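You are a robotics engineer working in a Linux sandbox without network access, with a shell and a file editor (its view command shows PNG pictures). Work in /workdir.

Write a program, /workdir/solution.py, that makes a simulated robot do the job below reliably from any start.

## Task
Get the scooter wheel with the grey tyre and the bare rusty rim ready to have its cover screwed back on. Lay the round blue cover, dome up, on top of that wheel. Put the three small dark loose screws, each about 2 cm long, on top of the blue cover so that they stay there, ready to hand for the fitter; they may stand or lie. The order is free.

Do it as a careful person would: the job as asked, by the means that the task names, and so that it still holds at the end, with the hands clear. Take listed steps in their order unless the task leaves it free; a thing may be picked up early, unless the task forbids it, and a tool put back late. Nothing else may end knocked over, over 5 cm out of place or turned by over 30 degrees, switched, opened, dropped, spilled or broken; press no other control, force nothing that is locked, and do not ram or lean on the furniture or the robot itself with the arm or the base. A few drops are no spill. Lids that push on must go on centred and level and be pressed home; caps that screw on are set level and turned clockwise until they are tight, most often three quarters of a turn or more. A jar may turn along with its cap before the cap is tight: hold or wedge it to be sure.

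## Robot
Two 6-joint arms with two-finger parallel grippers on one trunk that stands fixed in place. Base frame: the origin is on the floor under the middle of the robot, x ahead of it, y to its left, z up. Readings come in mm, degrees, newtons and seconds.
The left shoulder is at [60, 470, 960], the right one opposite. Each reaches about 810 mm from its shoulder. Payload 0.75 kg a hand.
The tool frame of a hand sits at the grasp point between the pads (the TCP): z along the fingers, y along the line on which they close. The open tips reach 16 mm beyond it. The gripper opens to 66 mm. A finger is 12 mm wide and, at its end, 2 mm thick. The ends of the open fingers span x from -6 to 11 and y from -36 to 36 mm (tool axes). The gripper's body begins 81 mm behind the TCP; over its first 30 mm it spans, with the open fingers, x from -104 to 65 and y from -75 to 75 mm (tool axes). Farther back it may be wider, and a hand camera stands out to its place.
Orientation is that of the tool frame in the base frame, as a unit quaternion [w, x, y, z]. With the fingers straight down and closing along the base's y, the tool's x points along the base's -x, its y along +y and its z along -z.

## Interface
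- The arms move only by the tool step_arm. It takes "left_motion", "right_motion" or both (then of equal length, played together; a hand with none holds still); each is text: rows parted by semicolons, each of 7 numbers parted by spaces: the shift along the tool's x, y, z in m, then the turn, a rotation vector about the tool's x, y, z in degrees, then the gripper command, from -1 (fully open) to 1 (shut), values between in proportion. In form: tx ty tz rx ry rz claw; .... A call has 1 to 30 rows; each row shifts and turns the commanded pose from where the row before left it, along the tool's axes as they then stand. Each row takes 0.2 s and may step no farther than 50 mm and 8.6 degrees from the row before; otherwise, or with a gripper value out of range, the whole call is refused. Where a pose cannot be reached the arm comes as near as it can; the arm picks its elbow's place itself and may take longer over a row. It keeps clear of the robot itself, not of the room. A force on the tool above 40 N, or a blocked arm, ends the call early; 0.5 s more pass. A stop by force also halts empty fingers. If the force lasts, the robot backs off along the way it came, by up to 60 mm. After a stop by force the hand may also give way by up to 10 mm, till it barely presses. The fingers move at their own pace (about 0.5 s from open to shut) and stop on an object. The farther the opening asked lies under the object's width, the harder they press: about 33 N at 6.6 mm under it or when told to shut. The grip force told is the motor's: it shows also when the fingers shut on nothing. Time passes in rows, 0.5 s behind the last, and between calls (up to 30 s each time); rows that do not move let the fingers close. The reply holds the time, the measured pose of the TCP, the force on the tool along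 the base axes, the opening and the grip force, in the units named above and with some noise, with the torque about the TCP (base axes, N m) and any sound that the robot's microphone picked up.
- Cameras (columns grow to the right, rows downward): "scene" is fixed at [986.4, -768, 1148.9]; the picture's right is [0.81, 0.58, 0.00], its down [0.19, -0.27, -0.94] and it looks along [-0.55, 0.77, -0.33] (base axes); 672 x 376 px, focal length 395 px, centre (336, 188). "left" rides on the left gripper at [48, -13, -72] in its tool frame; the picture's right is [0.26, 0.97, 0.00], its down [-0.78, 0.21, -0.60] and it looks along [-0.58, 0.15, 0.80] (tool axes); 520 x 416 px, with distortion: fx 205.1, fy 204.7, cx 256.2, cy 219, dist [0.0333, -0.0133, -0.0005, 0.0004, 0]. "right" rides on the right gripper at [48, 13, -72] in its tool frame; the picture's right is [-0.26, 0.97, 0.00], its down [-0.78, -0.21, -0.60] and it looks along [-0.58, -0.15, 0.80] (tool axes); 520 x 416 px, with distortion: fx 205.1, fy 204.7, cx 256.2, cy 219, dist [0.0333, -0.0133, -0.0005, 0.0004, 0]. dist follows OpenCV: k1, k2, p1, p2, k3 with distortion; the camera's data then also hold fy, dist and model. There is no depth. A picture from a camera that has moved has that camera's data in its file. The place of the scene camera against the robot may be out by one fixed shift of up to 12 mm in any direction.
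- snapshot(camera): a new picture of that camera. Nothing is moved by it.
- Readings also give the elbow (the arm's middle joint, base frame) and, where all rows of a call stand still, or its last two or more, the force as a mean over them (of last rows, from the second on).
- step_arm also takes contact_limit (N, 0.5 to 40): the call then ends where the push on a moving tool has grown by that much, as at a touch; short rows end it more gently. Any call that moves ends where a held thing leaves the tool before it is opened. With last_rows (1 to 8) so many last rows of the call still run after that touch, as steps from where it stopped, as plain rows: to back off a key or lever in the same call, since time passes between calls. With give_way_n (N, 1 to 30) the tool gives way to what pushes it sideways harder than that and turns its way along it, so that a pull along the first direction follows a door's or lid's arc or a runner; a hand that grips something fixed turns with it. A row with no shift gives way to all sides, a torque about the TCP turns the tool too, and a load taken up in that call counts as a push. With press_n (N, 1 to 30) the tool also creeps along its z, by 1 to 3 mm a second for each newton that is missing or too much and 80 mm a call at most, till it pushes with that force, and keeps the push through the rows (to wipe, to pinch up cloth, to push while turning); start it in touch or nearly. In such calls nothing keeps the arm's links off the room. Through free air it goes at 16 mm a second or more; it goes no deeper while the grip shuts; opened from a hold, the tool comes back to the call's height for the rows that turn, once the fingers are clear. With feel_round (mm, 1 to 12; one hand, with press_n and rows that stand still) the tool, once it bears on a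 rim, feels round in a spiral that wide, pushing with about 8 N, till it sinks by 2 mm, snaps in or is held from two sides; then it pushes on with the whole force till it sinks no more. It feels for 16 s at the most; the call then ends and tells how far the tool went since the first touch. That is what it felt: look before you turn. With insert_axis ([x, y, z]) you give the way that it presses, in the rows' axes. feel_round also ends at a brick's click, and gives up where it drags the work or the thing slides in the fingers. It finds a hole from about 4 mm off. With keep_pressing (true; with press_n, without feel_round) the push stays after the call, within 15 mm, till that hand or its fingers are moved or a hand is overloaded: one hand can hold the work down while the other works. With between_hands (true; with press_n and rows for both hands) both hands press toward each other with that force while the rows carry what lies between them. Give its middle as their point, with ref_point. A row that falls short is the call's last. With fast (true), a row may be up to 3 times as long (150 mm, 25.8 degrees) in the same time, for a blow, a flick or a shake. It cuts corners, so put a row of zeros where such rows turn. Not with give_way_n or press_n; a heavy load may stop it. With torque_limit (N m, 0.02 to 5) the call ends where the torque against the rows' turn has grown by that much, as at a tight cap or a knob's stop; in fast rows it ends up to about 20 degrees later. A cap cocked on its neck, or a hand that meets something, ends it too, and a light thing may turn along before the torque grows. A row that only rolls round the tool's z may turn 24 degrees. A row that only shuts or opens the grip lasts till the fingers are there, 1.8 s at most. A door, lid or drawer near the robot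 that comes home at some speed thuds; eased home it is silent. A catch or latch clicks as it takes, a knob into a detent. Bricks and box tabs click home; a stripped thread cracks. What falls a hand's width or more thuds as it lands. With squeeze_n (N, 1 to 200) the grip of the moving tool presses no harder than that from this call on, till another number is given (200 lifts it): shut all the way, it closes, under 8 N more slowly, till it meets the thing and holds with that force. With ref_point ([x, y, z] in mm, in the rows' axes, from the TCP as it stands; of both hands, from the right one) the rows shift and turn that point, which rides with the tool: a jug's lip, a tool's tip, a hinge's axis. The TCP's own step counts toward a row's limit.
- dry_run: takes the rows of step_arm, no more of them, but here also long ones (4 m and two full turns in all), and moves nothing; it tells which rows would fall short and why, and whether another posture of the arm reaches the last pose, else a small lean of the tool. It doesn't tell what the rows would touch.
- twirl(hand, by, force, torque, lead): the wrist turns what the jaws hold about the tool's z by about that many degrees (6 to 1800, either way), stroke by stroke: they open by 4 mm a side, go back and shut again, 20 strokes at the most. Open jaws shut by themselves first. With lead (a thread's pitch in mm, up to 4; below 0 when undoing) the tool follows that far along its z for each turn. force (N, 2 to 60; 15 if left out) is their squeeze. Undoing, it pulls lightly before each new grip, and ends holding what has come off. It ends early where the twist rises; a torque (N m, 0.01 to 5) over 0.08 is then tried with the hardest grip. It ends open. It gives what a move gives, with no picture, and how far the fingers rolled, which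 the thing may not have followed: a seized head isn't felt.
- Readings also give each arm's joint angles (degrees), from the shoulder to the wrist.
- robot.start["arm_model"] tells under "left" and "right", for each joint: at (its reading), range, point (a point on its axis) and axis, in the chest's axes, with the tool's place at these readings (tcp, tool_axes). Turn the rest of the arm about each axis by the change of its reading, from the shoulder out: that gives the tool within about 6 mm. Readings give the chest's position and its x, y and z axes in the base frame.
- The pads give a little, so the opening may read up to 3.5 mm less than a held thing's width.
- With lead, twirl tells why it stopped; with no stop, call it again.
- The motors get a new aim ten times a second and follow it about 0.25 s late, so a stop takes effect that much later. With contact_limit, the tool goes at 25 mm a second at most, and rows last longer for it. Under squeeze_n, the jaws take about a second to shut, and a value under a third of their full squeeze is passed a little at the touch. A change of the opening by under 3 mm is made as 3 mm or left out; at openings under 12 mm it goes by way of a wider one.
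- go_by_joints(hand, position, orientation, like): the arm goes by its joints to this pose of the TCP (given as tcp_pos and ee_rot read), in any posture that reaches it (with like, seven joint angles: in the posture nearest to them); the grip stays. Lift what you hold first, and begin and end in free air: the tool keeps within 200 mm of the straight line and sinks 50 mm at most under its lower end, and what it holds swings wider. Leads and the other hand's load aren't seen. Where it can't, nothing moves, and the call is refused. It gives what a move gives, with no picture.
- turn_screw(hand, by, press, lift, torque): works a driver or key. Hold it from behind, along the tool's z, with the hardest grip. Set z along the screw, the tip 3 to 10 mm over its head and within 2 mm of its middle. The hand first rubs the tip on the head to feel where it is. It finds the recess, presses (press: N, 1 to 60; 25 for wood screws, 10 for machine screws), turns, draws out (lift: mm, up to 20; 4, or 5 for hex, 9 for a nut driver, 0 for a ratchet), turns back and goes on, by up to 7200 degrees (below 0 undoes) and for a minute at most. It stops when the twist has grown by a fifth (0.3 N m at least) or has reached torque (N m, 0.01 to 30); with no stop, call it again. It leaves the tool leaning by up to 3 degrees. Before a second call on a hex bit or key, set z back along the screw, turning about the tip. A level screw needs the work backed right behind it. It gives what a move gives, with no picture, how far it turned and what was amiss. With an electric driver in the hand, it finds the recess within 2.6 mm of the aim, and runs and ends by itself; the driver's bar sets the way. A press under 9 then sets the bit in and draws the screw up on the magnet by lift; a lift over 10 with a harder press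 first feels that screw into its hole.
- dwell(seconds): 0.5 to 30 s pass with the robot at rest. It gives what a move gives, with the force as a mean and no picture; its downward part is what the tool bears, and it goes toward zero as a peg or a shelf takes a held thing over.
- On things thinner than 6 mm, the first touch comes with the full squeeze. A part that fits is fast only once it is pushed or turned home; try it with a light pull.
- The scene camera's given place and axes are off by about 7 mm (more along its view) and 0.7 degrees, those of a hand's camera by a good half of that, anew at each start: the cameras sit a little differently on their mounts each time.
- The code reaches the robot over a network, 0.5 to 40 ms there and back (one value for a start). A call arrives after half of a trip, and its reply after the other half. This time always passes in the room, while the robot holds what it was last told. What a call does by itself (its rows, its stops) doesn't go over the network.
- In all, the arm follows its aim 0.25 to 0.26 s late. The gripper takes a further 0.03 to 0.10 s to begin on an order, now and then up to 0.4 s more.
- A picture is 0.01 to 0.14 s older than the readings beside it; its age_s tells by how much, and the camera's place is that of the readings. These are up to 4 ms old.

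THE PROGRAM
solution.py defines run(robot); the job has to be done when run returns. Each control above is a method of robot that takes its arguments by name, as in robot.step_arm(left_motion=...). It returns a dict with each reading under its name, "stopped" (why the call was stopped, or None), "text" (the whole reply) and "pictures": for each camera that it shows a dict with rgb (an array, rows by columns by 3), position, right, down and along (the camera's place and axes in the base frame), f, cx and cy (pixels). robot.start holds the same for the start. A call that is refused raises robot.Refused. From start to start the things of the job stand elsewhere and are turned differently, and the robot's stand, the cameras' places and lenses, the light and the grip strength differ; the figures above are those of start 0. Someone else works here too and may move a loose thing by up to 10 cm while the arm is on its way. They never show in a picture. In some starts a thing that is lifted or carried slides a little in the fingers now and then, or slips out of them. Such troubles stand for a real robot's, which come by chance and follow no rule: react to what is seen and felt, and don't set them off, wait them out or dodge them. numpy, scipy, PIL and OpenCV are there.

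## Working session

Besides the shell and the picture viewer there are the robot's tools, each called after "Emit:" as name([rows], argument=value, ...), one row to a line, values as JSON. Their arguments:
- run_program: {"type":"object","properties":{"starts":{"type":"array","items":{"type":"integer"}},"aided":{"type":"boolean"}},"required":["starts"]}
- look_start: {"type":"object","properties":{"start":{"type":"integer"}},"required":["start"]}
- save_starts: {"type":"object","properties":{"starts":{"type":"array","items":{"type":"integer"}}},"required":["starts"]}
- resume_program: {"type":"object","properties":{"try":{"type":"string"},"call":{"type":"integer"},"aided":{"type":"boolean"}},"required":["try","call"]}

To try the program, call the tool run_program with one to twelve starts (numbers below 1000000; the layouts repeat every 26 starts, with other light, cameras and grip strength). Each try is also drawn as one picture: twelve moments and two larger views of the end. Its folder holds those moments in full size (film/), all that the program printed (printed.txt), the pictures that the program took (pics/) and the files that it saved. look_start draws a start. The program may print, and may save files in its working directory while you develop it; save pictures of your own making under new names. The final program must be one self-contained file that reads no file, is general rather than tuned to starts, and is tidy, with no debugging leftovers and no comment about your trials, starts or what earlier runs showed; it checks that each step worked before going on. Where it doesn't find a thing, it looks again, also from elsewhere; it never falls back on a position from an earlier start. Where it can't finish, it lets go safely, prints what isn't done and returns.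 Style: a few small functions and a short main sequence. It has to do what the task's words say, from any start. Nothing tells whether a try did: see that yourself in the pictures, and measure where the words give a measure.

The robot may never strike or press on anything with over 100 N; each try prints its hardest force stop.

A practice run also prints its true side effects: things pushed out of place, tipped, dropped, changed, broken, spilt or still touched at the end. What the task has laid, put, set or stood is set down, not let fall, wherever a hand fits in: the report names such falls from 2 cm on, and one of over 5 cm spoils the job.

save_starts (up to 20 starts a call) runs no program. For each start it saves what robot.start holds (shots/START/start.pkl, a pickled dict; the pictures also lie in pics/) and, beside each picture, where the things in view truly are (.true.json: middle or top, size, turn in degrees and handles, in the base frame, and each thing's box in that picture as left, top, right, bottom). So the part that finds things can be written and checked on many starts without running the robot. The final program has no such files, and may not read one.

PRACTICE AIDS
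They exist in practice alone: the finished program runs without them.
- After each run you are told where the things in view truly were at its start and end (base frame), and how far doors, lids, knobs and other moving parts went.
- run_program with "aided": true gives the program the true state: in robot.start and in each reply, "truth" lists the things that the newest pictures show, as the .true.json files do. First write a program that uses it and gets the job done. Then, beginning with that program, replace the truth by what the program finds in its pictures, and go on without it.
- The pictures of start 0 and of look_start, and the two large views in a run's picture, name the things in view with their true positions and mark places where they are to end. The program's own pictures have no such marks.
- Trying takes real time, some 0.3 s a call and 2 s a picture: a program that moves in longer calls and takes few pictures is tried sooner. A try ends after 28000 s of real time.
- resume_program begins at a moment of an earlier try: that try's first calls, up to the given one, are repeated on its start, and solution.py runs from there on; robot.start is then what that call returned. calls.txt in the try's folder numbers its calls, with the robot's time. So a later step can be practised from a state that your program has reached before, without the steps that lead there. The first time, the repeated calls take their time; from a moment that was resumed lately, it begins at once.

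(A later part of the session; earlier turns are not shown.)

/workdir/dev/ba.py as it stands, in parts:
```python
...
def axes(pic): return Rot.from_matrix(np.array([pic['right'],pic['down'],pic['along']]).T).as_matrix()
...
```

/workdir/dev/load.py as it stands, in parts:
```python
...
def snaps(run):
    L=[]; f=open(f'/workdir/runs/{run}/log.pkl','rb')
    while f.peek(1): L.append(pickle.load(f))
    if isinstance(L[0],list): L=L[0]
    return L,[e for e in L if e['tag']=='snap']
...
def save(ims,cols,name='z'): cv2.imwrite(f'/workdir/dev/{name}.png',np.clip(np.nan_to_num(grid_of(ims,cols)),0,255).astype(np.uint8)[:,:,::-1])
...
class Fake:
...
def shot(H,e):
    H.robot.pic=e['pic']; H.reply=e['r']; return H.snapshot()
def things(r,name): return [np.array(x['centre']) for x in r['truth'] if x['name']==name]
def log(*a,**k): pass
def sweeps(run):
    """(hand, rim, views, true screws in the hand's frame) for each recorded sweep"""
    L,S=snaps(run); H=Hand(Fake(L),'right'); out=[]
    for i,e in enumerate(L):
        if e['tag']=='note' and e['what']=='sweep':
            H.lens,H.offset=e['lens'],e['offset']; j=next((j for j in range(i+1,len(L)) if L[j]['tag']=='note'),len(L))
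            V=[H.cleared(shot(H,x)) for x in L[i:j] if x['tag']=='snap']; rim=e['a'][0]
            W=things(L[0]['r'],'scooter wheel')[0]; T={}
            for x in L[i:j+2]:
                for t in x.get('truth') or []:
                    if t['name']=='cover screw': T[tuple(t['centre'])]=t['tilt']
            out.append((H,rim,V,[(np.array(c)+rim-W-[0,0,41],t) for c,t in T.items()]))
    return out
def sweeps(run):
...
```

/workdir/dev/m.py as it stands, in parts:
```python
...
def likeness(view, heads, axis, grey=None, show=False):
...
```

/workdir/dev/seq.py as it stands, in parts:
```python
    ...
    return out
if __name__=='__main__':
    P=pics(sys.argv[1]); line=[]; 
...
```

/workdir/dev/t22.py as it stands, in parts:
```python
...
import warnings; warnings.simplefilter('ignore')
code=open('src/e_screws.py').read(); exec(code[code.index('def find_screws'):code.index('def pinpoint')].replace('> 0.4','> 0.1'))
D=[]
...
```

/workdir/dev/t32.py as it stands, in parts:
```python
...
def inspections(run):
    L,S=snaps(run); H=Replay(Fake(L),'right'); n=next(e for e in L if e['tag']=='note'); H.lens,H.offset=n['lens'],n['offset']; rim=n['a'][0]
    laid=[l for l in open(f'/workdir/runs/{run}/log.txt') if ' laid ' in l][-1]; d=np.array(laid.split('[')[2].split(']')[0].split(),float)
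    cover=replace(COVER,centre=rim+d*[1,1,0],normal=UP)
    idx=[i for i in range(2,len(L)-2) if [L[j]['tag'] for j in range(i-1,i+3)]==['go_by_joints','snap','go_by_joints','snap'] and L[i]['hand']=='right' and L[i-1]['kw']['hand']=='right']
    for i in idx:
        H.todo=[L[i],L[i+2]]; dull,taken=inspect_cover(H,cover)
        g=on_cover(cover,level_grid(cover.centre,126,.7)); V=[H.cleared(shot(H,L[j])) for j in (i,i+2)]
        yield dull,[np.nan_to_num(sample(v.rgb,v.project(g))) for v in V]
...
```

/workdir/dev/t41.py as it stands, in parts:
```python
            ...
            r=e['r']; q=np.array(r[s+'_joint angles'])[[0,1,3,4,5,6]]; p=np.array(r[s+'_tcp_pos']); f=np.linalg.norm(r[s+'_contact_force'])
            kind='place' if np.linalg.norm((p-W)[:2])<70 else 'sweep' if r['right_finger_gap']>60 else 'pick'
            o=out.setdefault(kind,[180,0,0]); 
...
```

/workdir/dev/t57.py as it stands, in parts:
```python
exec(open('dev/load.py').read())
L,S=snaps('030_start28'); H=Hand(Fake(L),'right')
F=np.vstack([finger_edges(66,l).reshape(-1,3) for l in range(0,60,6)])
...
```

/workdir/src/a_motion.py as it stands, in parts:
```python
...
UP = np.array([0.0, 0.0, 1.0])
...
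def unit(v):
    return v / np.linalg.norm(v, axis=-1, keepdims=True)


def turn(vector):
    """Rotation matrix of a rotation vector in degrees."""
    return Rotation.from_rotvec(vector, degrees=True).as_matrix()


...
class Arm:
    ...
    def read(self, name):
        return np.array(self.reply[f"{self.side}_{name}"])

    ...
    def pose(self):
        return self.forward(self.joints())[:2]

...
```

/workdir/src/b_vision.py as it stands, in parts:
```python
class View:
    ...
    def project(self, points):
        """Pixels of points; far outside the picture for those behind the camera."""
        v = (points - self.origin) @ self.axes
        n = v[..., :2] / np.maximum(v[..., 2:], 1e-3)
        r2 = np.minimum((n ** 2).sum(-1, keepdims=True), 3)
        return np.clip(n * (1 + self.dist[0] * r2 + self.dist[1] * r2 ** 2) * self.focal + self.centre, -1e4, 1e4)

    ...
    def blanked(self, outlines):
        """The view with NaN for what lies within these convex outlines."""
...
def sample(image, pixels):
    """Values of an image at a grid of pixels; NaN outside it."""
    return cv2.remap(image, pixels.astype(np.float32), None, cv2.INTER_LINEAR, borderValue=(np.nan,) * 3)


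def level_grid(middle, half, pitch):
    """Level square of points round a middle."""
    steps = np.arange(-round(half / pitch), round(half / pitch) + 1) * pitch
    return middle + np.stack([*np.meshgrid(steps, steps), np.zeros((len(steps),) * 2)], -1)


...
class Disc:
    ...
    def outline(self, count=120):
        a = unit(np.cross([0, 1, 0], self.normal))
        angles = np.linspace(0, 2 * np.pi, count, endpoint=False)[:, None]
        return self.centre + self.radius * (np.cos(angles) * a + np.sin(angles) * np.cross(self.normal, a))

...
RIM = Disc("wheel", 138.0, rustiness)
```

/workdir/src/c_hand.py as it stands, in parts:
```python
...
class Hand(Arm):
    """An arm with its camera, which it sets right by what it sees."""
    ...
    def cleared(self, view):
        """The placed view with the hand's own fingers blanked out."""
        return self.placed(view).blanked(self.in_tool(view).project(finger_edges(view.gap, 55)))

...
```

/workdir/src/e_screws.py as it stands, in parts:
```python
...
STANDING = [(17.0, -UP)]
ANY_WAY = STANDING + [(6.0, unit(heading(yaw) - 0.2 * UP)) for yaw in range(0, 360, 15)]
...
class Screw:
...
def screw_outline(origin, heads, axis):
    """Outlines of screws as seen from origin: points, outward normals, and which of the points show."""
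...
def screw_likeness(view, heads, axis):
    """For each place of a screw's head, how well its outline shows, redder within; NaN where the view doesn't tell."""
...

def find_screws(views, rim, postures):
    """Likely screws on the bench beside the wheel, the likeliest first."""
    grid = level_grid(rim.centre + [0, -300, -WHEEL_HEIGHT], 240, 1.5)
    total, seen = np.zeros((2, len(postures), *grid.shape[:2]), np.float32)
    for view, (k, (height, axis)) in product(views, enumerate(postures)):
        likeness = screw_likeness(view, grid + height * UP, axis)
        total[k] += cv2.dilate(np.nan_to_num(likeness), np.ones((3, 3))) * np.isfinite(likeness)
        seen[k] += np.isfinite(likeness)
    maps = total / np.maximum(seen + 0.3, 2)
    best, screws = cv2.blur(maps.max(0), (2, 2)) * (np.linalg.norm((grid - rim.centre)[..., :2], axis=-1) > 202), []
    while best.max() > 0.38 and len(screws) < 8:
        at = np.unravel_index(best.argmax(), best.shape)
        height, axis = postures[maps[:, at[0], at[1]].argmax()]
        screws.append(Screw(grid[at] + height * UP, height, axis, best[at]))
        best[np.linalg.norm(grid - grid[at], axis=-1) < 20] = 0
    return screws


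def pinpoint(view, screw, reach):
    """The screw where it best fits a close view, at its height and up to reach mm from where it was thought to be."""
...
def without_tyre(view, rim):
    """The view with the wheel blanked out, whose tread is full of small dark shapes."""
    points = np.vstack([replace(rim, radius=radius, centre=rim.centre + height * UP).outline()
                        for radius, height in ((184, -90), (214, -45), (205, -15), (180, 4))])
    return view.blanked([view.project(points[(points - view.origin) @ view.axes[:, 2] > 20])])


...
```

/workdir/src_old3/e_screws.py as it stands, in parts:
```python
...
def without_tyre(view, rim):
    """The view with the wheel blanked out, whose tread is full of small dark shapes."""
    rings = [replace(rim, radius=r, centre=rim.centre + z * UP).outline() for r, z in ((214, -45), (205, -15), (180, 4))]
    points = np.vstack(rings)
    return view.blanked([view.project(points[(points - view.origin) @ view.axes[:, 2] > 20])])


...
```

View /workdir/dev/z.png

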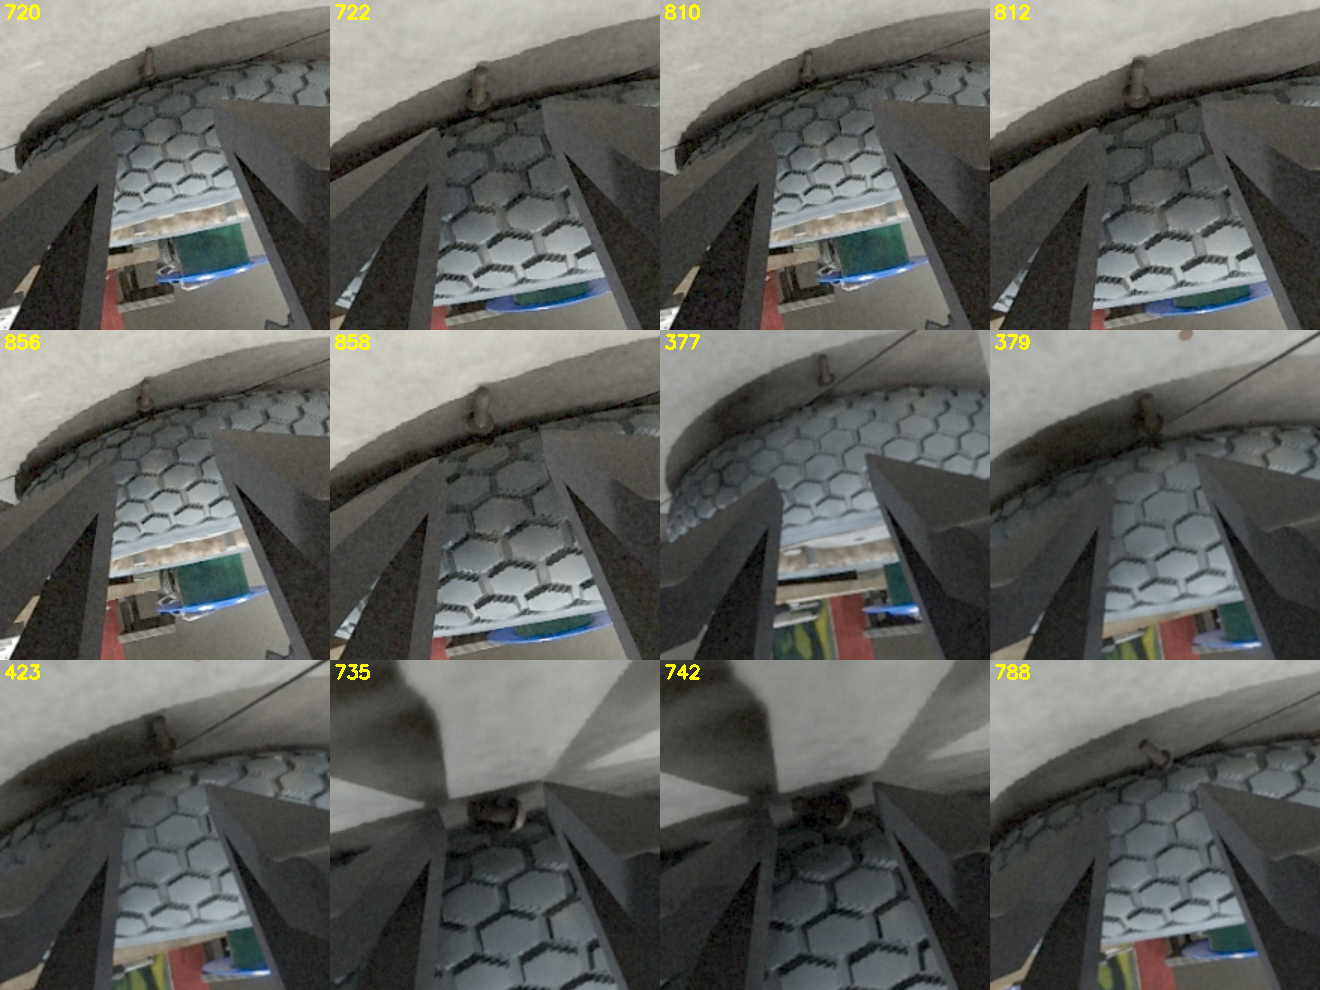

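```bash
cd /workdir && cat > dev/t59.py <<'EOF'
exec(open('dev/load.py').read())
L,S=snaps('031_start34')
print([t for t in L[721]['truth'] if t['name']=='cover screw'])
print(L[721]['pic'].keys())
EOF
python dev/t59.py; du -sh runs | cat; df -h /workdir | tail -1
```

```text
[{'name': 'cover screw', 'centre': [464.0, -503.0, 725.0], 'size': [12.0, 12.0, 20.0], 'yaw': 55.0, 'tilt': 79, 'foot_top_z': [714.0, 735.0]}, {'name': 'cover screw', 'centre': [517.0, -240.0, 725.0], 'size': [12.0, 12.0, 20.0], 'yaw': 160.0, 'tilt': 79, 'foot_top_z': [715.0, 734.0]}, {'name': 'cover screw', 'centre': [562.0, -506.0, 725.0], 'size': [12.0, 12.0, 20.0], 'yaw': -66.0, 'tilt': 79, 'foot_top_z': [715.0, 734.0]}]
dict_keys(['position', 'right', 'down', 'along', 'f', 'cx', 'cy', 'fy', 'dist', 'model', 'age_s', 'rgb'])
9.1G	runs
/dev/vda        252G   11G   71G  14% /
```

```bash
cd /workdir && cat > dev/t60.py <<'EOF'
exec(open('dev/load.py').read())
ims=[]
for run,i in (('031_start34',722),('031_start34',720),('031_start21',379),('031_start21',742),('030_start28',294),('030_start28',711),('030_start21',479),('030_start33',None)):
    L,S=snaps(run)
    if i is None: i=[int(l[1:l.index(']')]) for l in open(f'runs/{run}/log.txt') if 'hover 45' in l][4]
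    rgb=L[i-1]['pic']['rgb'].astype(np.float32)[105:215,195:305]
    l=np.log(rgb+8); B=lambda x,s=1: cv2.GaussianBlur(x,(0,0),s)
    a=255*(rgb/255)**0.55
    rg=B(l[...,0]-l[...,1]); rb=B(l[...,0]-l[...,2]); g=B(l.mean(-1),0.6); y,x=np.gradient(g)
    G=lambda m: np.dstack([m]*3)
    ims.append(cv2.resize(np.vstack([a,G(128+(rg-np.median(rg))*800),G(128+(rb-np.median(rb))*450),G(255*(x*x+y*y)/(x*x+y*y+0.001))]).astype(np.float32),None,fx=1.7,fy=1.7))
save(ims,8)
EOF
python dev/t60.py
```

```text
(no output)
```

View /workdir/dev/z.png

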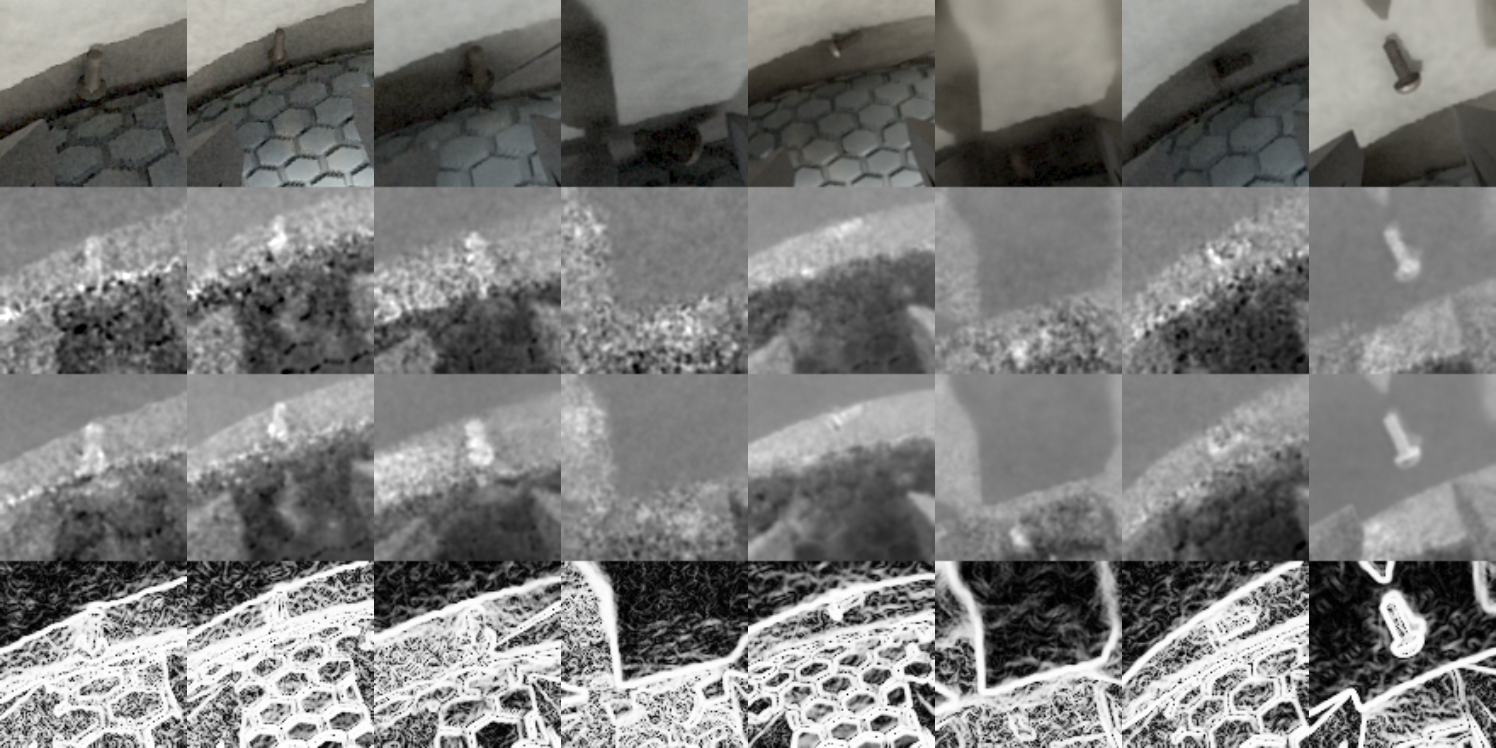

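```bash
cd /workdir && cat > dev/mine.py <<'EOF'
exec(open('dev/load.py').read())
import os,collections
from multiprocessing import Pool
cv2.setNumThreads(1)
@lru_cache(maxsize=1)
def screw_cues(view):
    light = np.log(view.rgb + 20)
    y, x = np.gradient(cv2.GaussianBlur(light.mean(-1), (0, 0), 0.8))
    edges = np.dstack([x * x - y * y, 2 * x * y]) / (x * x + y * y + 0.0007)[..., None]
    return cv2.GaussianBlur(edges, (0, 0), 0.8), cv2.GaussianBlur(0.7*(light[..., 0] - light[..., 2]), (0, 0), 1)
def patch(v,head,h,axis):
    heads=level_grid(head,3,1).reshape(-1,3); ON=[];OUT=[];SH=[]
    for k in ((0,) if h>10 else (0,-1,1)):
        pts,nrm,shown=screw_outline(v.origin,heads,turn(k*12*UP)@axis); on=v.project(pts); ON.append(on);OUT.append(v.project(pts+nrm)-on);SH.append(shown)
    on,out,sh=map(np.concatenate,(ON,OUT,SH)); lo=np.floor(on.reshape(-1,2).min(0)).astype(int)-22; hi=np.ceil(on.reshape(-1,2).max(0)).astype(int)+22
    if (hi-lo).max()>220: return None
    im=cv2.copyMakeBorder(v.rgb,250,250,250,250,cv2.BORDER_CONSTANT,value=(np.nan,)*3)[lo[1]+250:hi[1]+250,lo[0]+250:hi[0]+250]
    return dict(im=im.astype(np.float16),on=(on-lo).astype(np.float32),out=out.astype(np.float32),shown=sh,d=np.linalg.norm(v.origin-head))
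def one(run):
    fn=f'dev/mined/{run}.pkl'
    if os.path.exists(fn): return
    rng=np.random.default_rng(0); L,S=snaps(run); W=things(L[0]['r'],'scooter wheel')[0]
    nt=next(e for e in L if e['tag']=='note'); H=Hand(Fake(L),'right'); H.lens,H.offset=nt['lens'],nt['offset']; rim=replace(RIM,centre=nt['a'][0],normal=UP)
    mine=lambda c: np.r_[(np.array(c)+rim.centre-W)[:2],rim.centre[2]-90]
    first=next(i for i,e in enumerate(L) if e is nt); E=collections.defaultdict(list); views=[]; allT=[]
    for i,e in enumerate(L):
        for t in (e.get('truth') if e['tag']=='snap' else e.get('r',{}).get('truth')) or []:
            if t['name']=='cover screw': allT.append((i,mine(t['centre'])))
        if i<first or e['tag']!='snap' or e['hand']!='right' or e['r']['right_finger_gap']<25: continue
        v=H.cleared(shot(H,e)); p=H.pose()[0]
        if np.linalg.norm((p-rim.centre)[:2])<190: continue
        v.i=i; v.h=p[2]-rim.centre[2]+90; views.append(v)
        for t in e['truth'] or []:
            if t['name']=='cover screw' and t['centre'][2]<735 and np.linalg.norm(v.origin-mine(t['centre']))<260: E[(*t['centre'],t['tilt'],t['yaw'])].append(v)
    out=[]
    for key,V in E.items():
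        c=mine(key[:3]); r=np.linalg.norm((c-rim.centre)[:2])
        if len(V)<3 or 5<key[3]<70 or r>450: continue
        if len(V)>16: V=[V[k] for k in sorted(rng.choice(len(V),16,replace=False))]
        post=STANDING if key[3]<=5 else ANY_WAY[1:]
        G=[level_grid(c+h*UP-6*ax*[1,1,0],12,1.5) for h,ax in post]
        M=np.array([[screw_likeness(v,g,ax) for g,(h,ax) in zip(G,post)] for v in V])
        D=np.array([[cv2.dilate(np.nan_to_num(m),np.ones((3,3))) for m in mv] for mv in M]).sum(0)
        k,a,b=np.unravel_index(D.argmax(),D.shape); head=G[k][a,b]; h,ax=post[k]
        for v,m in zip(V,M[:,k]):
            if not np.isfinite(m[a,b]): continue
            m=np.nan_to_num(m,nan=-1)*(np.linalg.norm(G[k]-head,axis=-1)<4)-1e-6*np.linalg.norm(G[k]-head,axis=-1)
            if P:=patch(v,G[k].reshape(-1,3)[m.argmax()] if m.max()>0 else head,h,ax): out.append(dict(P,pos=1,run=run,i=v.i,r=r,stands=h>10,h=v.h,key=key))
    for v in [views[k] for k in rng.choice(len(views),min(len(views),26 if run>'028' else 9),replace=False)]:
        w=v.blanked([v.project(P[(P-v.origin)@v.axes[:,2]>20]) for P in [np.vstack([replace(rim,radius=r,centre=rim.centre+z*UP).outline() for r,z in ((214,-45),(205,-15),(180,4))])]])
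        g=level_grid(rim.centre+[0,-300,-90],240,2); post=STANDING+ANY_WAY[1+rng.integers(2)::2]; rr=np.linalg.norm((g-rim.centre)[...,:2],axis=-1)
        ok=rr>202
        for i,c in allT:
            if abs(i-v.i)<80: ok&=np.linalg.norm((g-c)[...,:2],axis=-1)>32
        M=np.array([np.nan_to_num(screw_likeness(w,g+h*UP,ax)) for h,ax in post])*ok
        for zone in (rr<245,rr>=245):
            best=M.max(0)*zone
            for _ in range(2):
                at=np.unravel_index(best.argmax(),best.shape)
                if best[at]<0.15: break
                h,ax=post[M[:,at[0],at[1]].argmax()]; best[np.linalg.norm(g-g[at],axis=-1)<20]=0
                if P:=patch(v,g[at]+h*UP,h,ax): out.append(dict(P,pos=0,run=run,i=v.i,r=rr[at],stands=h>10,h=v.h,key=None))
    pickle.dump(out,open(fn,'wb')); print(run,sum(o['pos'] for o in out),len(out),flush=True)
if __name__=='__main__':
    os.makedirs('dev/mined',exist_ok=True)
    runs=[os.path.basename(d) for a in sys.argv[1:] for d in sorted(glob.glob(f'runs/{a}'))]
    with Pool(2) as p: p.map(one,runs,1)
EOF
time OMP_NUM_THREADS=1 timeout 570 python dev/mine.py '031_*' '030_*' '029_*' 2>&1 | tail -15
```

```text
031_start12 30 124
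031_start106 65 169
031_start28 25 129
031_start21 77 178
031_start34 80 182
030_start21 67 171
030_start28 85 189
030_start33 145 249
030_start34 83 185
029_start26 37 141
029_start28 63 166
029_start34 46 146
real	5m30.400s
user	10m34.584s
sys	0m13.371s
```

```bash
cd /workdir && time OMP_NUM_THREADS=1 timeout 575 python dev/mine.py '025_*' '026_*' '024_*' '021_*' '016_start21' 2>&1 | tail -40 | awk '{printf "%s:%s ",$1,$2}'
```

```text
025_start113:32 025_start114:42 025_start115:29 025_start116:40 025_start118:32 025_start117:30 025_start119:24 025_start120:41 025_start121:28 026_start120:27 026_start123:45 026_start122:29 026_start124:23 026_start125:26 026_start126:26 026_start127:24 026_start128:30 026_start129:27 024_start104:27 024_start105:27 024_start106:35 024_start107:28 024_start108:36 024_start109:33 024_start110:29 024_start111:28 024_start112:34 021_start24:27 021_start25:22 021_start26:29 021_start27:29 021_start28:26 021_start32:30 021_start34:39 021_start37:29 016_start21:35 
real	5m42.516s
user	10m48.860s
sys	0m9.596s
```

```bash
cd /workdir && cat > dev/tune.py <<'EOF'
exec(open('dev/load.py').read())
cv2.setNumThreads(1)
D=[d for f in sorted(glob.glob('dev/mined/*.pkl')) for d in pickle.load(open(f,'rb'))]
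rng=np.random.default_rng(1)
def group(d): return ('+near' if d['r']<236 else '+stand' if d['stands'] else '+lie') if d['pos'] else '-near' if d['r']<245 else '-far'
D=[d for d in D if d['h']>35]
Gs={g:[d for d in D if group(d)==g] for g in ('+near','+lie','+stand','-near','-far')}
print({g:len(v) for g,v in Gs.items()})
Gs={g:[v[k] for k in rng.permutation(len(v))[:330]] for g,v in Gs.items()}
for v in Gs.values():
    for d in v:
        d['im']=d['im'].astype(np.float32); x,y=np.moveaxis(unit(d['out']+1e-9),-1,0); d['dbl']=np.dstack([x*x-y*y,2*x*y]); d['n']=np.dstack([x,y])
B=lambda x,s: cv2.GaussianBlur(x,(0,0),s)
BASE=dict(off=8,offc=8,s1=0.6,eps=0.001,s2=0.8,sc=1,mix=0,w=0.6,a=1.2,b=2.5,k=0.03,ce=0,dark=0,pre=0)
def score(d,P):
    im=d['im']; light=np.log(im+P['off']); lc=np.log(im+P['offc'])
    red=lc[...,0]-(1-P['mix'])*lc[...,1]-P['mix']*lc[...,2]; redb=B(red,P['sc']); g=B(light.mean(-1),P['s1'])
    y,x=np.gradient(g); J=np.dstack([x*x-y*y,2*x*y,x*x+y*y])
    if P['ce']:
        y,x=np.gradient(redb); J=J+P['ce']*np.dstack([x*x-y*y,2*x*y,x*x+y*y])
    if P['pre']: J=B(J,P['pre'])
    e=J[...,:2]/(J[...,2:]+P['eps']); e=B(e,P['s2']) if P['s2'] else e
    on,out=d['on'],d['out']; i,o=on-P['a']*out,on+P['b']*out
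    each=P['w']*(sample(e,on)*d['dbl']).sum(-1)+(1-P['w'])*np.tanh((sample(redb,i)-sample(redb,o))/P['k'])
    if P['dark']: each=(1-P['dark'])*each+P['dark']*np.tanh((sample(g,o)-sample(g,i))/0.1)
    seen=d['shown']&np.isfinite(each); m=np.where(seen,each,0).sum(1)/np.maximum(seen.sum(1),1)
    return np.where(seen.sum(1)>0.7*d['shown'].sum(1),m,-1).max()
def evaluate(P,show=False,f=None):
    S={g:np.array([(f or score)(d,P) for d in v]) for g,v in Gs.items()}; S={g:s[s>-1] for g,s in S.items()}
    neg=np.r_[S['-near'],S['-far']]; sd=neg.std()
    soft=lambda p,n: (1/(1+np.exp((p[:,None]-n)/(0.35*sd)))).mean()
    parts=[soft(S['+near'],neg),soft(S['+lie'],neg),soft(S['+stand'],neg)]
    if show:
        print({k:round(v,4) for k,v in P.items()}); print(' loss',np.round(parts,3).tolist(),*[f"{g} {(100*np.percentile(s,[10,50,90] if g[0]=='+' else [50,90,99])).round().astype(int).tolist()}" for g,s in S.items()],flush=True)
    return parts[0]+0.7*parts[1]+0.7*parts[2]
if __name__=='__main__':
    P=dict(BASE); t=time.time(); best=evaluate(P,True); print(time.time()-t)
    OPT=dict(mix=[0,0.5,1,1.5],off=[4,8,20,40,80],eps=[0.0001,0.0003,0.001,0.003],s1=[0.4,0.6,0.9,1.3],pre=[0,0.8,1.3],s2=[0,0.5,0.8,1.2],sc=[0.6,1,1.5],k=[0.015,0.03,0.06,0.1],w=[0.3,0.45,0.6,0.75],a=[0.8,1.2,1.8,2.4],b=[1.2,1.8,2.5,3.5],ce=[0,2,6,20],offc=[2,8,20,40],dark=[0,0.1,0.2])
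    for it in range(2):
        for k,vals in OPT.items():
            for v in vals:
                if v!=P[k] and (s:=evaluate({**P,k:v}))<best-0.0005: best,P=s,{**P,k:v}
        evaluate(P,True)
EOF
echo ok
```

```text
ok
```

```bash
cd /workdir && time OMP_NUM_THREADS=1 timeout 575 python dev/tune.py 2>&1 | tail -12
```

```text
{'+near': 247, '+lie': 239, '+stand': 1042, '-near': 1063, '-far': 1092}
{'off': 8, 'offc': 8, 's1': 0.6, 'eps': 0.001, 's2': 0.8, 'sc': 1, 'mix': 0, 'w': 0.6, 'a': 1.2, 'b': 2.5, 'k': 0.03, 'ce': 0, 'dark': 0, 'pre': 0}
 loss [0.133, 0.005, 0.003] +near [37, 55, 66] +lie [63, 71, 77] +stand [67, 79, 85] -near [34, 47, 55] -far [35, 50, 65]
0.741581916809082
{'off': 8, 'offc': 20, 's1': 0.4, 'eps': 0.003, 's2': 0, 'sc': 1.5, 'mix': 0, 'w': 0.45, 'a': 1.8, 'b': 1.2, 'k': 0.03, 'ce': 20, 'dark': 0, 'pre': 0}
 loss [0.08, 0.003, 0.001] +near [39, 57, 69] +lie [64, 73, 81] +stand [69, 80, 88] -near [28, 42, 50] -far [28, 48, 59]
{'off': 4, 'offc': 20, 's1': 0.4, 'eps': 0.003, 's2': 0, 'sc': 1, 'mix': 0, 'w': 0.45, 'a': 1.8, 'b': 1.2, 'k': 0.03, 'ce': 20, 'dark': 0, 'pre': 0}
 loss [0.079, 0.002, 0.001] +near [42, 59, 70] +lie [67, 77, 83] +stand [73, 84, 90] -near [32, 44, 54] -far [31, 50, 58]
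real	1m10.806s
user	1m9.074s
sys	0m0.380s
```

```bash
cd /workdir && python - <<'EOF'
s=open('dev/tune.py').read()
s=s.replace("dark=0,pre=0)","dark=0,pre=0,bal=0,bal2=0,ab=0,abs_=8,abk=0.05,abmix=1,far=0,fard=5,shank=1)")
s=s.replace('''    seen=d['shown']&np.isfinite(each); m=np.where(seen,each,0).sum(1)/np.maximum(seen.sum(1),1)
''','''    if P['ab']:
        r2=lc[...,0]-(1-P['abmix'])*lc[...,1]-P['abmix']*lc[...,2]; ok=np.isfinite(r2).astype(np.float32); bg=B(np.nan_to_num(r2),P['abs_'])/np.maximum(B(ok,P['abs_']),1e-3)
        each=(1-P['ab'])*each+P['ab']*np.tanh(sample(B(r2,1)-bg,i)/P['abk'])
    if P['far']: each=each-P['far']*np.nan_to_num((sample(B(e,1.5),on+P['fard']*out)*d['dbl']).sum(-1))
    seen=d['shown']&np.isfinite(each); wt=seen*np.r_[np.ones(18),np.full(11,P['shank'])]; n=np.maximum(wt.sum(1),1); z=np.nan_to_num(each)*wt; m=z.sum(1)/n
    if P['bal']: m=m-P['bal']*np.linalg.norm(((z-m[:,None]*wt)[...,None]*d['n']).sum(1),axis=-1)/n
    if P['bal2']: m=m-P['bal2']*np.linalg.norm(((z-m[:,None]*wt)[...,None]*d['dbl']).sum(1),axis=-1)/n
''')
s=s.replace("P=dict(BASE); t","P={**BASE,**eval(sys.argv[1])}; t").replace("dark=[0,0.1,0.2])","dark=[0,0.1,0.2],bal=[0,0.3,0.6,1],bal2=[0,0.3,0.6,1],ab=[0,0.15,0.3,0.5],abs_=[5,8,12],abk=[0.03,0.06,0.12],abmix=[0,0.5,1],far=[0,0.15,0.3,0.5],fard=[3.5,5,7],shank=[0.7,1,1.5,2.2])\n    if len(sys.argv)>2: OPT={k:v for k,v in OPT.items() if k not in sys.argv[2].split(',')}")
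s=s.replace("ce=[0,2,6,20]","ce=[0,2,6,20,50]").replace("eps=[0.0001,0.0003,0.001,0.003]","eps=[0.0003,0.001,0.003,0.008]").replace("s1=[0.4,","s1=[0.1,0.4,")
open('dev/tune.py','w').write(s)
EOF
time OMP_NUM_THREADS=1 timeout 575 python dev/tune.py "{'off': 4, 'offc': 20, 's1': 0.4, 'eps': 0.003, 's2': 0, 'sc': 1, 'mix': 0, 'w': 0.45, 'a': 1.8, 'b': 1.2, 'k': 0.03, 'ce': 20}" 2>&1 | tail -4
```

```text
{'off': 4, 'offc': 20, 's1': 0.4, 'eps': 0.008, 's2': 0, 'sc': 1, 'mix': 0, 'w': 0.45, 'a': 1.8, 'b': 1.2, 'k': 0.03, 'ce': 20, 'dark': 0, 'pre': 0, 'bal': 0.6, 'bal2': 1, 'ab': 0, 'abs_': 8, 'abk': 0.05, 'abmix': 1, 'far': 0, 'fard': 5, 'shank': 1}
 loss [0.05, 0.001, 0.001] +near [28, 49, 62] +lie [57, 68, 77] +stand [60, 76, 85] -near [16, 29, 40] -far [16, 28, 46]
{'off': 4, 'offc': 20, 's1': 0.4, 'eps': 0.003, 's2': 0, 'sc': 1, 'mix': 0, 'w': 0.45, 'a': 1.8, 'b': 1.2, 'k': 0.06, 'ce': 20, 'dark': 0, 'pre': 0, 'bal': 0.6, 'bal2': 1, 'ab': 0, 'abs_': 8, 'abk': 0.05, 'abmix': 1, 'far': 0, 'fard': 5, 'shank': 1}
 loss [0.045, 0.001, 0.0] +near [21, 37, 50] +lie [45, 56, 64] +stand [49, 64, 74] -near [11, 23, 30] -far [12, 21, 37]
real	2m24.066s
user	2m21.429s
sys	0m0.604s
```

```bash
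cd /workdir && python - <<'EOF'
s=open('src/e_screws.py').read()
a=s.index('@lru_cache(maxsize=1)'); b=s.index('def find_screws(')
s=s[:a]+'''@lru_cache(maxsize=1)
def screw_cues(view):
    """The direction of the edges in a view, as a doubled angle so that their sign plays no part, and its redness."""
    light = cv2.GaussianBlur(np.log(view.rgb + 4).mean(-1), (0, 0), 0.4)
    redness = cv2.GaussianBlur(np.log((view.rgb[..., 0] + 20) / (view.rgb[..., 1] + 20)), (0, 0), 1)
    y, x = np.gradient(np.array([light, 4.5 * redness]), axis=(1, 2))
    edges = np.stack([x * x - y * y, 2 * x * y], -1).sum(0) / ((x * x + y * y).sum(0) + 0.003)[..., None]
    return edges, redness


def all_round(values, normals, seen):
    """The means of values along outlines, less what comes from one side alone, as it does at a shadow's edge."""
    weights = seen / np.maximum(seen.sum(1, keepdims=True), 1)
    mean = (weights * np.nan_to_num(values)).sum(1)
    spread = weights * np.nan_to_num(values - mean[:, None])
    return mean - 0.6 * np.abs((spread * normals).sum(1)) - np.abs((spread * normals ** 2).sum(1))


def screw_likeness(view, heads, axis):
    """For each place of a screw's head, how well its outline shows, redder within; NaN where the view doesn't tell."""
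    (edges, redness), places, likeness = screw_cues(view), heads.reshape(-1, 3), np.full(heads.shape[:-1], np.nan)
    visible = np.isfinite(sample(redness, view.project(heads.reshape(len(heads), -1, 3)))).ravel()
    in_view = np.flatnonzero(visible & (np.linalg.norm(places - view.origin, axis=1) < 270))
    for first in range(0, len(in_view), 5000):
        some = in_view[first:first + 5000]
        points, normals, shown = screw_outline(view.origin, places[some], axis)
        on = view.project(points)
        out = view.project(points + normals) - on
        normals = unit(out + 1e-9) @ [1, 1j]
        shape = (sample(edges, on) @ [1, -1j] * normals ** 2).real
        colour = np.tanh((sample(redness, on - 1.8 * out) - sample(redness, on + 1.2 * out)) / 0.04)
        seen = shown & np.isfinite(shape + colour)
        fit = all_round(0.45 * shape + 0.55 * colour, normals, seen)
        likeness.flat[some] = np.where(seen.sum(1) > 0.7 * shown.sum(1), fit, np.nan)
    return likeness


'''+s[b:]
s=s.replace("((184, -90), (214, -45)","((214, -45)")
open('src/e_screws.py','w').write(s)
s=open('dev/mine.py').read()
a=s.index('@lru_cache'); b=s.index('def patch')
s=s[:a]+s[b:]
s=s.replace("dev/mined/","dev/mined2/").replace("'dev/mined'","'dev/mined2'").replace("default_rng(0)","default_rng(5)").replace("best[at]<0.15","best[at]<0.05")
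open('dev/mine2.py','w').write(s)
EOF
(OMP_NUM_THREADS=1 python dev/mine2.py '031_*' '030_*' '029_*' '025_*' '026_*' '024_*' '021_*' '016_start21' > dev/o1.txt 2>&1 &) ; sleep 575; wc -l dev/o1.txt
```

```text
42 dev/o1.txt
```

```bash
cd /workdir && while pgrep -f mine2.py >/dev/null; do sleep 5; done; wc -l dev/o1.txt
```

```text
48 dev/o1.txt
```

```bash
cd /workdir && sed -i "s#sorted(glob.glob('dev/mined/\*.pkl'))#sorted(glob.glob(os.environ.get('SET','dev/mined*')+'/*.pkl'))#; s/^cv2.setNumThreads(1)/import os; cv2.setNumThreads(1)/; s/\[:330\]/[:int(os.environ.get('N',450))]/" dev/tune.py && cat > dev/t61.py <<'EOF'
__name__='x'; exec(open('dev/tune.py').read())
NEW={**BASE,'off': 4, 'offc': 20, 's1': 0.4, 'eps': 0.003, 's2': 0, 'sc': 1, 'mix': 0, 'w': 0.45, 'a': 1.8, 'b': 1.2, 'k': 0.04, 'ce': 20,'bal':0.6,'bal2':1}
evaluate(BASE,True); evaluate(NEW,True)
EOF
SET=dev/mined2 N=1500 python dev/t61.py | grep -v off; time OMP_NUM_THREADS=1 timeout 500 python dev/tune.py "{'off': 4, 'offc': 20, 's1': 0.4, 'eps': 0.003, 's2': 0, 'sc': 1, 'mix': 0, 'w': 0.45, 'a': 1.8, 'b': 1.2, 'k': 0.04, 'ce': 20,'bal':0.6,'bal2':1}" 2>&1 | tail -7
```

```text
{'+near': 254, '+lie': 237, '+stand': 1031, '-near': 1081, '-far': 1106}
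 loss [0.108, 0.007, 0.008] +near [39, 57, 67] +lie [64, 71, 77] +stand [67, 78, 84] -near [33, 45, 54] -far [33, 49, 65]
 loss [0.066, 0.002, 0.001] +near [31, 46, 59] +lie [53, 64, 73] +stand [58, 72, 82] -near [21, 33, 43] -far [20, 32, 47]
{'off': 4, 'offc': 20, 's1': 0.4, 'eps': 0.003, 's2': 0, 'sc': 1, 'mix': 0, 'w': 0.45, 'a': 1.8, 'b': 1.2, 'k': 0.04, 'ce': 20, 'dark': 0, 'pre': 0, 'bal': 0.6, 'bal2': 1, 'ab': 0, 'abs_': 8, 'abk': 0.05, 'abmix': 1, 'far': 0, 'fard': 5, 'shank': 1}
 loss [0.065, 0.002, 0.001] +near [27, 46, 59] +lie [53, 64, 73] +stand [59, 73, 82] -near [17, 31, 42] -far [18, 32, 46]
1.6626396179199219
{'off': 4, 'offc': 20, 's1': 0.4, 'eps': 0.003, 's2': 0, 'sc': 1, 'mix': 0.5, 'w': 0.6, 'a': 2.4, 'b': 1.2, 'k': 0.06, 'ce': 50, 'dark': 0, 'pre': 0, 'bal': 1, 'bal2': 1, 'ab': 0, 'abs_': 8, 'abk': 0.05, 'abmix': 1, 'far': 0, 'fard': 5, 'shank': 1.5}
 loss [0.044, 0.001, 0.0] +near [24, 44, 59] +lie [50, 61, 72] +stand [54, 70, 78] -near [10, 22, 32] -far [14, 24, 40]
{'off': 4, 'offc': 20, 's1': 0.4, 'eps': 0.008, 's2': 0, 'sc': 1, 'mix': 0.5, 'w': 0.6, 'a': 2.4, 'b': 1.2, 'k': 0.06, 'ce': 50, 'dark': 0, 'pre': 0, 'bal': 1, 'bal2': 1, 'ab': 0, 'abs_': 8, 'abk': 0.05, 'abmix': 1, 'far': 0, 'fard': 5, 'shank': 1.5}
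 loss [0.042, 0.001, 0.0] +near [22, 42, 56] +lie [49, 59, 70] +stand [49, 66, 75] -near [9, 21, 29] -far [13, 22, 38]
real	3m48.014s
user	3m45.934s
sys	0m1.510s
```

```bash
cd /workdir && python - <<'EOF'
s=open('src/e_screws.py').read()
s=s.replace("redness = cv2.GaussianBlur(np.log((view.rgb[..., 0] + 20) / (view.rgb[..., 1] + 20)), (0, 0), 1)","redness = cv2.GaussianBlur(np.log(view.rgb + 20) @ np.float32([1, -0.5, -0.5]), (0, 0), 1)")
s=s.replace("[light, 4.5 * redness]","[light, 6 * redness]").replace(".sum(0) + 0.003)",".sum(0) + 0.004)")
s=s.replace("return mean - 0.6 * np.abs((spread * normals).sum(1)) - np.abs((spread * normals ** 2).sum(1))","return mean - np.abs((spread * normals).sum(1)) - np.abs((spread * normals ** 2).sum(1))")
s=s.replace("on - 1.8 * out) - sample(redness, on + 1.2 * out)) / 0.04)","on - 2.2 * out) - sample(redness, on + 1.2 * out)) / 0.05)").replace("0.45 * shape + 0.55 * colour","0.55 * shape + 0.45 * colour")
open('src/e_screws.py','w').write(s)
EOF
cat > dev/cases.py <<'EOF'
exec(open('dev/load.py').read())
import os
from multiprocessing import Pool
cv2.setNumThreads(1)
def one(job):
    run,ns=job; SW=sweeps(run); rim=SW[ns[0]][1]; T=[t for n in ns for t in SW[n][3]]
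    grid=level_grid(rim.centre+[0,-300,-90],240,1.5); r=np.linalg.norm((grid-rim.centre)[...,:2],axis=-1)
    near=[np.linalg.norm((grid-c)[...,:2],axis=-1) for c,t in T]; free=np.all([d>30 for d in near]+[r>202],0)
    A={k:np.zeros((2,25,*r.shape),np.float32) for k in 'ABC'}; out=[]
    for n in ns:
        for v in SW[n][2]:
            v=without_tyre(v,rim); d=np.linalg.norm(grid-v.origin,axis=-1); w=np.minimum((220/d)**2,3).astype(np.float32)
            for k,(h,ax) in enumerate(ANY_WAY):
                l=screw_likeness(v,grid+h*UP,ax); ok=np.isfinite(l); l=np.nan_to_num(l).astype(np.float32); l3=cv2.dilate(l,np.ones((3,3))); l5=cv2.dilate(l,cv2.getStructuringElement(cv2.MORPH_ELLIPSE,(5,5)))
                for key,ll,ww in (('A',l3,ok),('B',l3,ok*w),('C',l5,ok*w)): A[key][0,k]+=ll*ww; A[key][1,k]+=ww
        row={}
        for key,(total,seen) in A.items():
            for floor in (2,3.5):
                best=cv2.blur((total/np.maximum(seen+0.3,floor)).max(0),(2,2))*(r>202)
                row[key,floor]=([(int(np.linalg.norm((c-rim.centre)[:2])),t,best[d<16].max()) for d,(c,t) in zip(near,T) if (d<16).any()],(best*free*(r<245)).max(),(best*free*(r>=245)).max())
        out.append(row)
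    pickle.dump((job,out),open(f'dev/cases/{run}_{ns[0]}.pkl','wb'))
if __name__=='__main__':
    os.makedirs('dev/cases',exist_ok=True); jobs=[]
    for run in ('031_start34','031_start21','031_start106'):
        SW=sweeps(run); last=None
        for n in range(1,len(SW)):
            if SW[n][2] and SW[n][2][0].origin[2]-SW[n][1].centre[2]<70 and abs(SW[n-1][2][0].origin[1]-SW[n][1].centre[1]+300)<40:
                key=[tuple(c.round()) for c,t in SW[n][3]][-3:]; 
                if key!=last: jobs.append((run,[n-1,n]))
                last=key
    for run in ('011_start6','016_start21','015_start12','018_start30','021_start26','021_start34','024_start106','024_start108','025_start114','025_start116','026_start123','026_start129','020_start37','016_start28'):
        SW=sweeps(run); n=next(n for n in range(len(SW)) if any(t>30 for c,t in SW[n][3])); jobs.append((run,[n]))
    print(jobs,flush=True)
    with Pool(2) as p: p.map(one,jobs,1)
EOF
(OMP_NUM_THREADS=1 python dev/cases.py > dev/o1.txt 2>&1 &) ; sleep 20; for i in $(seq 110); do pgrep -f cases.py >/dev/null || break; sleep 5; done; cat dev/o1.txt | cut -c1-900; ls dev/cases | wc -l
```

```text
[('031_start34', [4, 5]), ('031_start34', [6, 7]), ('031_start34', [8, 9]), ('031_start34', [10, 11]), ('031_start34', [12, 13]), ('031_start21', [3, 4]), ('031_start21', [13, 14]), ('031_start21', [15, 16]), ('031_start21', [17, 18]), ('031_start21', [19, 20]), ('031_start106', [4, 5]), ('031_start106', [6, 7]), ('011_start6', [1]), ('016_start21', [1]), ('015_start12', [2]), ('018_start30', [1]), ('021_start26', [2]), ('021_start34', [2]), ('024_start106', [1]), ('024_start108', [1]), ('025_start114', [2]), ('025_start116', [1]), ('026_start123', [1]), ('026_start129', [2]), ('020_start37', [1]), ('016_start28', [1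])]
26
```

```bash
cd /workdir && cat > dev/t62.py <<'EOF'
import glob,pickle
for f in sorted(glob.glob('dev/cases/*.pkl')):
    job,out=pickle.load(open(f,'rb')); line=f[10:-4].replace('_start','/').ljust(11)
    for n,row in enumerate(out):
        for key in ([('A',2),('B',3.5)] if n==0 else [('A',2),('B',2),('B',3.5),('C',3.5)]):
            T,a,b=row[key]; T=sorted({(r,t,int(100*l)) for r,t,l in T})
            if key==('A',2) and n==0: line+=f"r{T[0][0]} "
            line+=f" {key[0]}:"+','.join(str(l) for r,t,l in (T if len(out)==1 else T[:1]))+f"/{int(100*a)}/{int(100*b)}"
        line+=' |'
    print(line)
EOF
python dev/t62.py
```

```text
011/6_1    r218  A:43,53,46/9/17 B:25,52,40/6/8 |
015/12_2   r238  A:62,46/10/14 B:47,35/6/13 |
016/21_1   r225  A:32,59,63/17/16 B:18,58,52/8/11 |
016/28_1   r245  A:47,55,70/13/13 B:41,54,69/7/7 |
018/30_1   r233  A:57,64,49/21/14 B:57,57,48/10/10 |
020/37_1   r244  A:49,64,54/24/18 B:39,64,46/11/11 |
021/26_2   r236  A:48,46/13/17 B:25,32/6/15 |
021/34_2   r253  A:60,62/17/19 B:58,62/9/11 |
024/106_1  r245  A:51,59,56/13/14 B:47,58,48/7/14 |
024/108_1  r300  A:68,51,58/19/15 B:57,51,44/9/15 |
025/114_2  r238  A:65,39/18/17 B:64,38/9/13 |
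025/116_1  r274  A:53,44,40/13/12 B:53,42,30/8/11 |
026/123_1  r244  A:54,53,46/17/18 B:53,51,45/9/10 |
026/129_2  r261  A:51,47/11/13 B:48,44/7/11 |
031/106_4  r228  A:45/12/14 B:35/8/14 | A:42/13/14 B:43/14/14 B:43/13/14 C:45/17/16 |
031/106_6  r242  A:67/14/15 B:66/8/12 | A:58/10/15 B:57/17/12 B:57/12/12 C:60/13/14 |
031/21_13  r224  A:38/15/13 B:22/8/9 | A:49/19/13 B:53/27/15 B:53/15/15 C:54/15/16 |
031/21_15  r236  A:41/18/14 B:22/9/9 | A:40/16/14 B:43/19/14 B:43/12/9 C:44/12/11 |
031/21_17  r218  A:39/21/13 B:21/8/9 | A:34/21/13 B:32/21/12 B:32/13/12 C:33/15/14 |
031/21_19  r207  A:18/17/15 B:9/9/10 | A:20/16/15 B:21/23/13 B:21/15/12 C:23/15/14 |
031/21_3   r223  A:40/16/13 B:20/7/9 | A:43/17/13 B:44/19/13 B:44/18/9 C:46/19/11 |
031/34_10  r228  A:35/16/14 B:21/9/13 | A:40/17/14 B:43/20/13 B:43/17/13 C:44/17/15 |
031/34_12  r220  A:20/17/15 B:17/10/11 | A:26/17/15 B:33/18/15 B:33/16/11 C:34/17/14 |
031/34_4   r222  A:27/24/18 B:21/12/12 | A:27/24/18 B:31/23/17 B:31/16/12 C:33/17/13 |
031/34_6   r236  A:31/22/15 B:20/11/13 | A:40/22/15 B:46/20/16 B:46/13/16 C:48/15/18 |
031/34_8   r271  A:61/24/19 B:61/13/11 | A:52/24/19 B:47/22/18 B:47/19/13 C:52/20/16 |
```

```bash
cd /workdir && python - <<'EOF'
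s=open('src/e_screws.py').read()
s=s.replace('''        total[k] += cv2.dilate(np.nan_to_num(likeness), np.ones((3, 3))) * np.isfinite(likeness)
        seen[k] += np.isfinite(likeness)
    maps = total / np.maximum(seen + 0.3, 2)''','''        weight = np.isfinite(likeness) * np.minimum((240 / np.linalg.norm(grid - view.origin, axis=-1)) ** 2, 3.5)
        total[k] += weight * cv2.dilate(np.nan_to_num(likeness), np.ones((3, 3)))
        seen[k] += weight
    maps = total / np.maximum(seen + 0.3, 3)''').replace("while best.max() > 0.38","while best.max() > 0.17")
open('src/e_screws.py','w').write(s)
EOF
cat > dev/t63.py <<'EOF'
exec(open('dev/load.py').read())
import re,collections
from multiprocessing import Pool
cv2.setNumThreads(1)
def best(v,c,post,half):
    out=[]
    for h,ax in post:
        g=level_grid(c+h*UP-6*ax*[1,1,0],half,1.2); l=np.nan_to_num(screw_likeness(v,g,ax)); out.append(Screw(g.reshape(-1,3)[l.argmax()],h,ax,l.max()))
    return pinpoint(v,max(out,key=lambda s:s.likeness),1.6)
def one(run):
    L,S=snaps(run); W=things(L[0]['r'],'scooter wheel')[0]; nt=next(e for e in L if e['tag']=='note'); H=Hand(Fake(L),'right'); H.lens,H.offset=nt['lens'],nt['offset']; rc=nt['a'][0]; out=[]; rng=np.random.default_rng(0)
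    for l in open(f'runs/{run}/log.txt'):
        m=re.match(r'\[(\d+)\] +(hover 95|hover 45|align) ([\d.]+).*\| \[(\d+), (-?\d+), (\d+)\] tilt (\d+)',l)
        if not m: continue
        e=L[int(m[1])-1]; c=np.r_[(np.array([int(m[4]),int(m[5]),0])+rc-W)[:2],rc[2]-90]; v=H.cleared(shot(H,e)); tip=H.pose()[0]+16*H.pose()[1][:,2]; z=H.pose()[1][:,2]; aim=tip+z*(c[2]-tip[2])/z[2]
        if np.linalg.norm(aim-c)>25: out.append((m[2],'false',float(m[3]),best(v,aim,ANY_WAY,12).likeness)); continue
        stands=int(m[7])<5; r=np.linalg.norm((c-rc)[:2])
        out.append((m[2],'stand' if stands else 'near' if r<236 else 'lie',float(m[3]),best(v,c,STANDING if stands else ANY_WAY[1:],13).likeness))
        if m[2]!='align' and (not stands or rng.random()<0.3): out.append((m[2],'beside',0,best(v,rc*[1,1,0]+c[2]*UP+turn(rng.choice([-1,1])*np.degrees(42/r)*UP)@((c-rc)*[1,1,0]),ANY_WAY[1:],12).likeness))
    return out
with Pool(2) as p: R=sum(p.map(one,[d[5:] for a in ('031_*','030_*','029_*','025_*','026_*') for d in glob.glob('runs/'+a)],1),[])
G=collections.defaultdict(list)
for a,b,o,n in R: G[a,b].append((o,n))
for k in sorted(G): x=np.array(G[k])*100; print(k,len(x),'old',np.percentile(x[:,0],[0,5,50,95,100]).astype(int),'new',np.percentile(x[:,1],[0,5,20,50,80,95,100]).astype(int))
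EOF
time OMP_NUM_THREADS=1 timeout 570 python dev/t63.py
```

```text
('align', 'false') 2 old [ 47  47  54  60  61] new [ 19  21  25  32  40  43  45]
('align', 'lie') 44 old [ 26  54  71  82  85] new [ 25  34  52  62  73  77  80]
('align', 'near') 66 old [ 28  39  54  71  80] new [ 21  32  40  44  55  65  75]
('align', 'stand') 182 old [ 23  68  78  89  92] new [ 25  43  60  70  78  83  88]
('hover 45', 'beside') 96 old [ 0  0  0  0  0] new [  2   3   5  12  19  25  35]
('hover 45', 'false') 9 old [  5   5   7  27  34] new [  3   3   4   7  13  18  20]
('hover 45', 'lie') 23 old [ 68  68  80  84  86] new [ 48  55  64  72  82  84  84]
('hover 45', 'near') 43 old [ 39  41  67  75  79] new [ 34  41  48  60  65  71  76]
('hover 45', 'stand') 84 old [ 66  70  84  90  92] new [ 45  57  70  80  84  86  90]
('hover 95', 'beside') 100 old [ 0  0  0  0  0] new [  1   2   4   9  17  24  38]
('hover 95', 'false') 11 old [ 35  39  77  84  85] new [ 14  17  25  69  78  85  88]
('hover 95', 'lie') 21 old [ 64  67  76  81  82] new [ 58  61  64  71  76  84  86]
('hover 95', 'near') 49 old [ 34  43  62  72  83] new [ 32  38  50  56  62  68  83]
('hover 95', 'stand') 88 old [ 57  68  83  87  89] new [ 35  48  65  79  83  87  89]
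real	0m28.593s
user	0m52.604s
sys	0m2.253s
```

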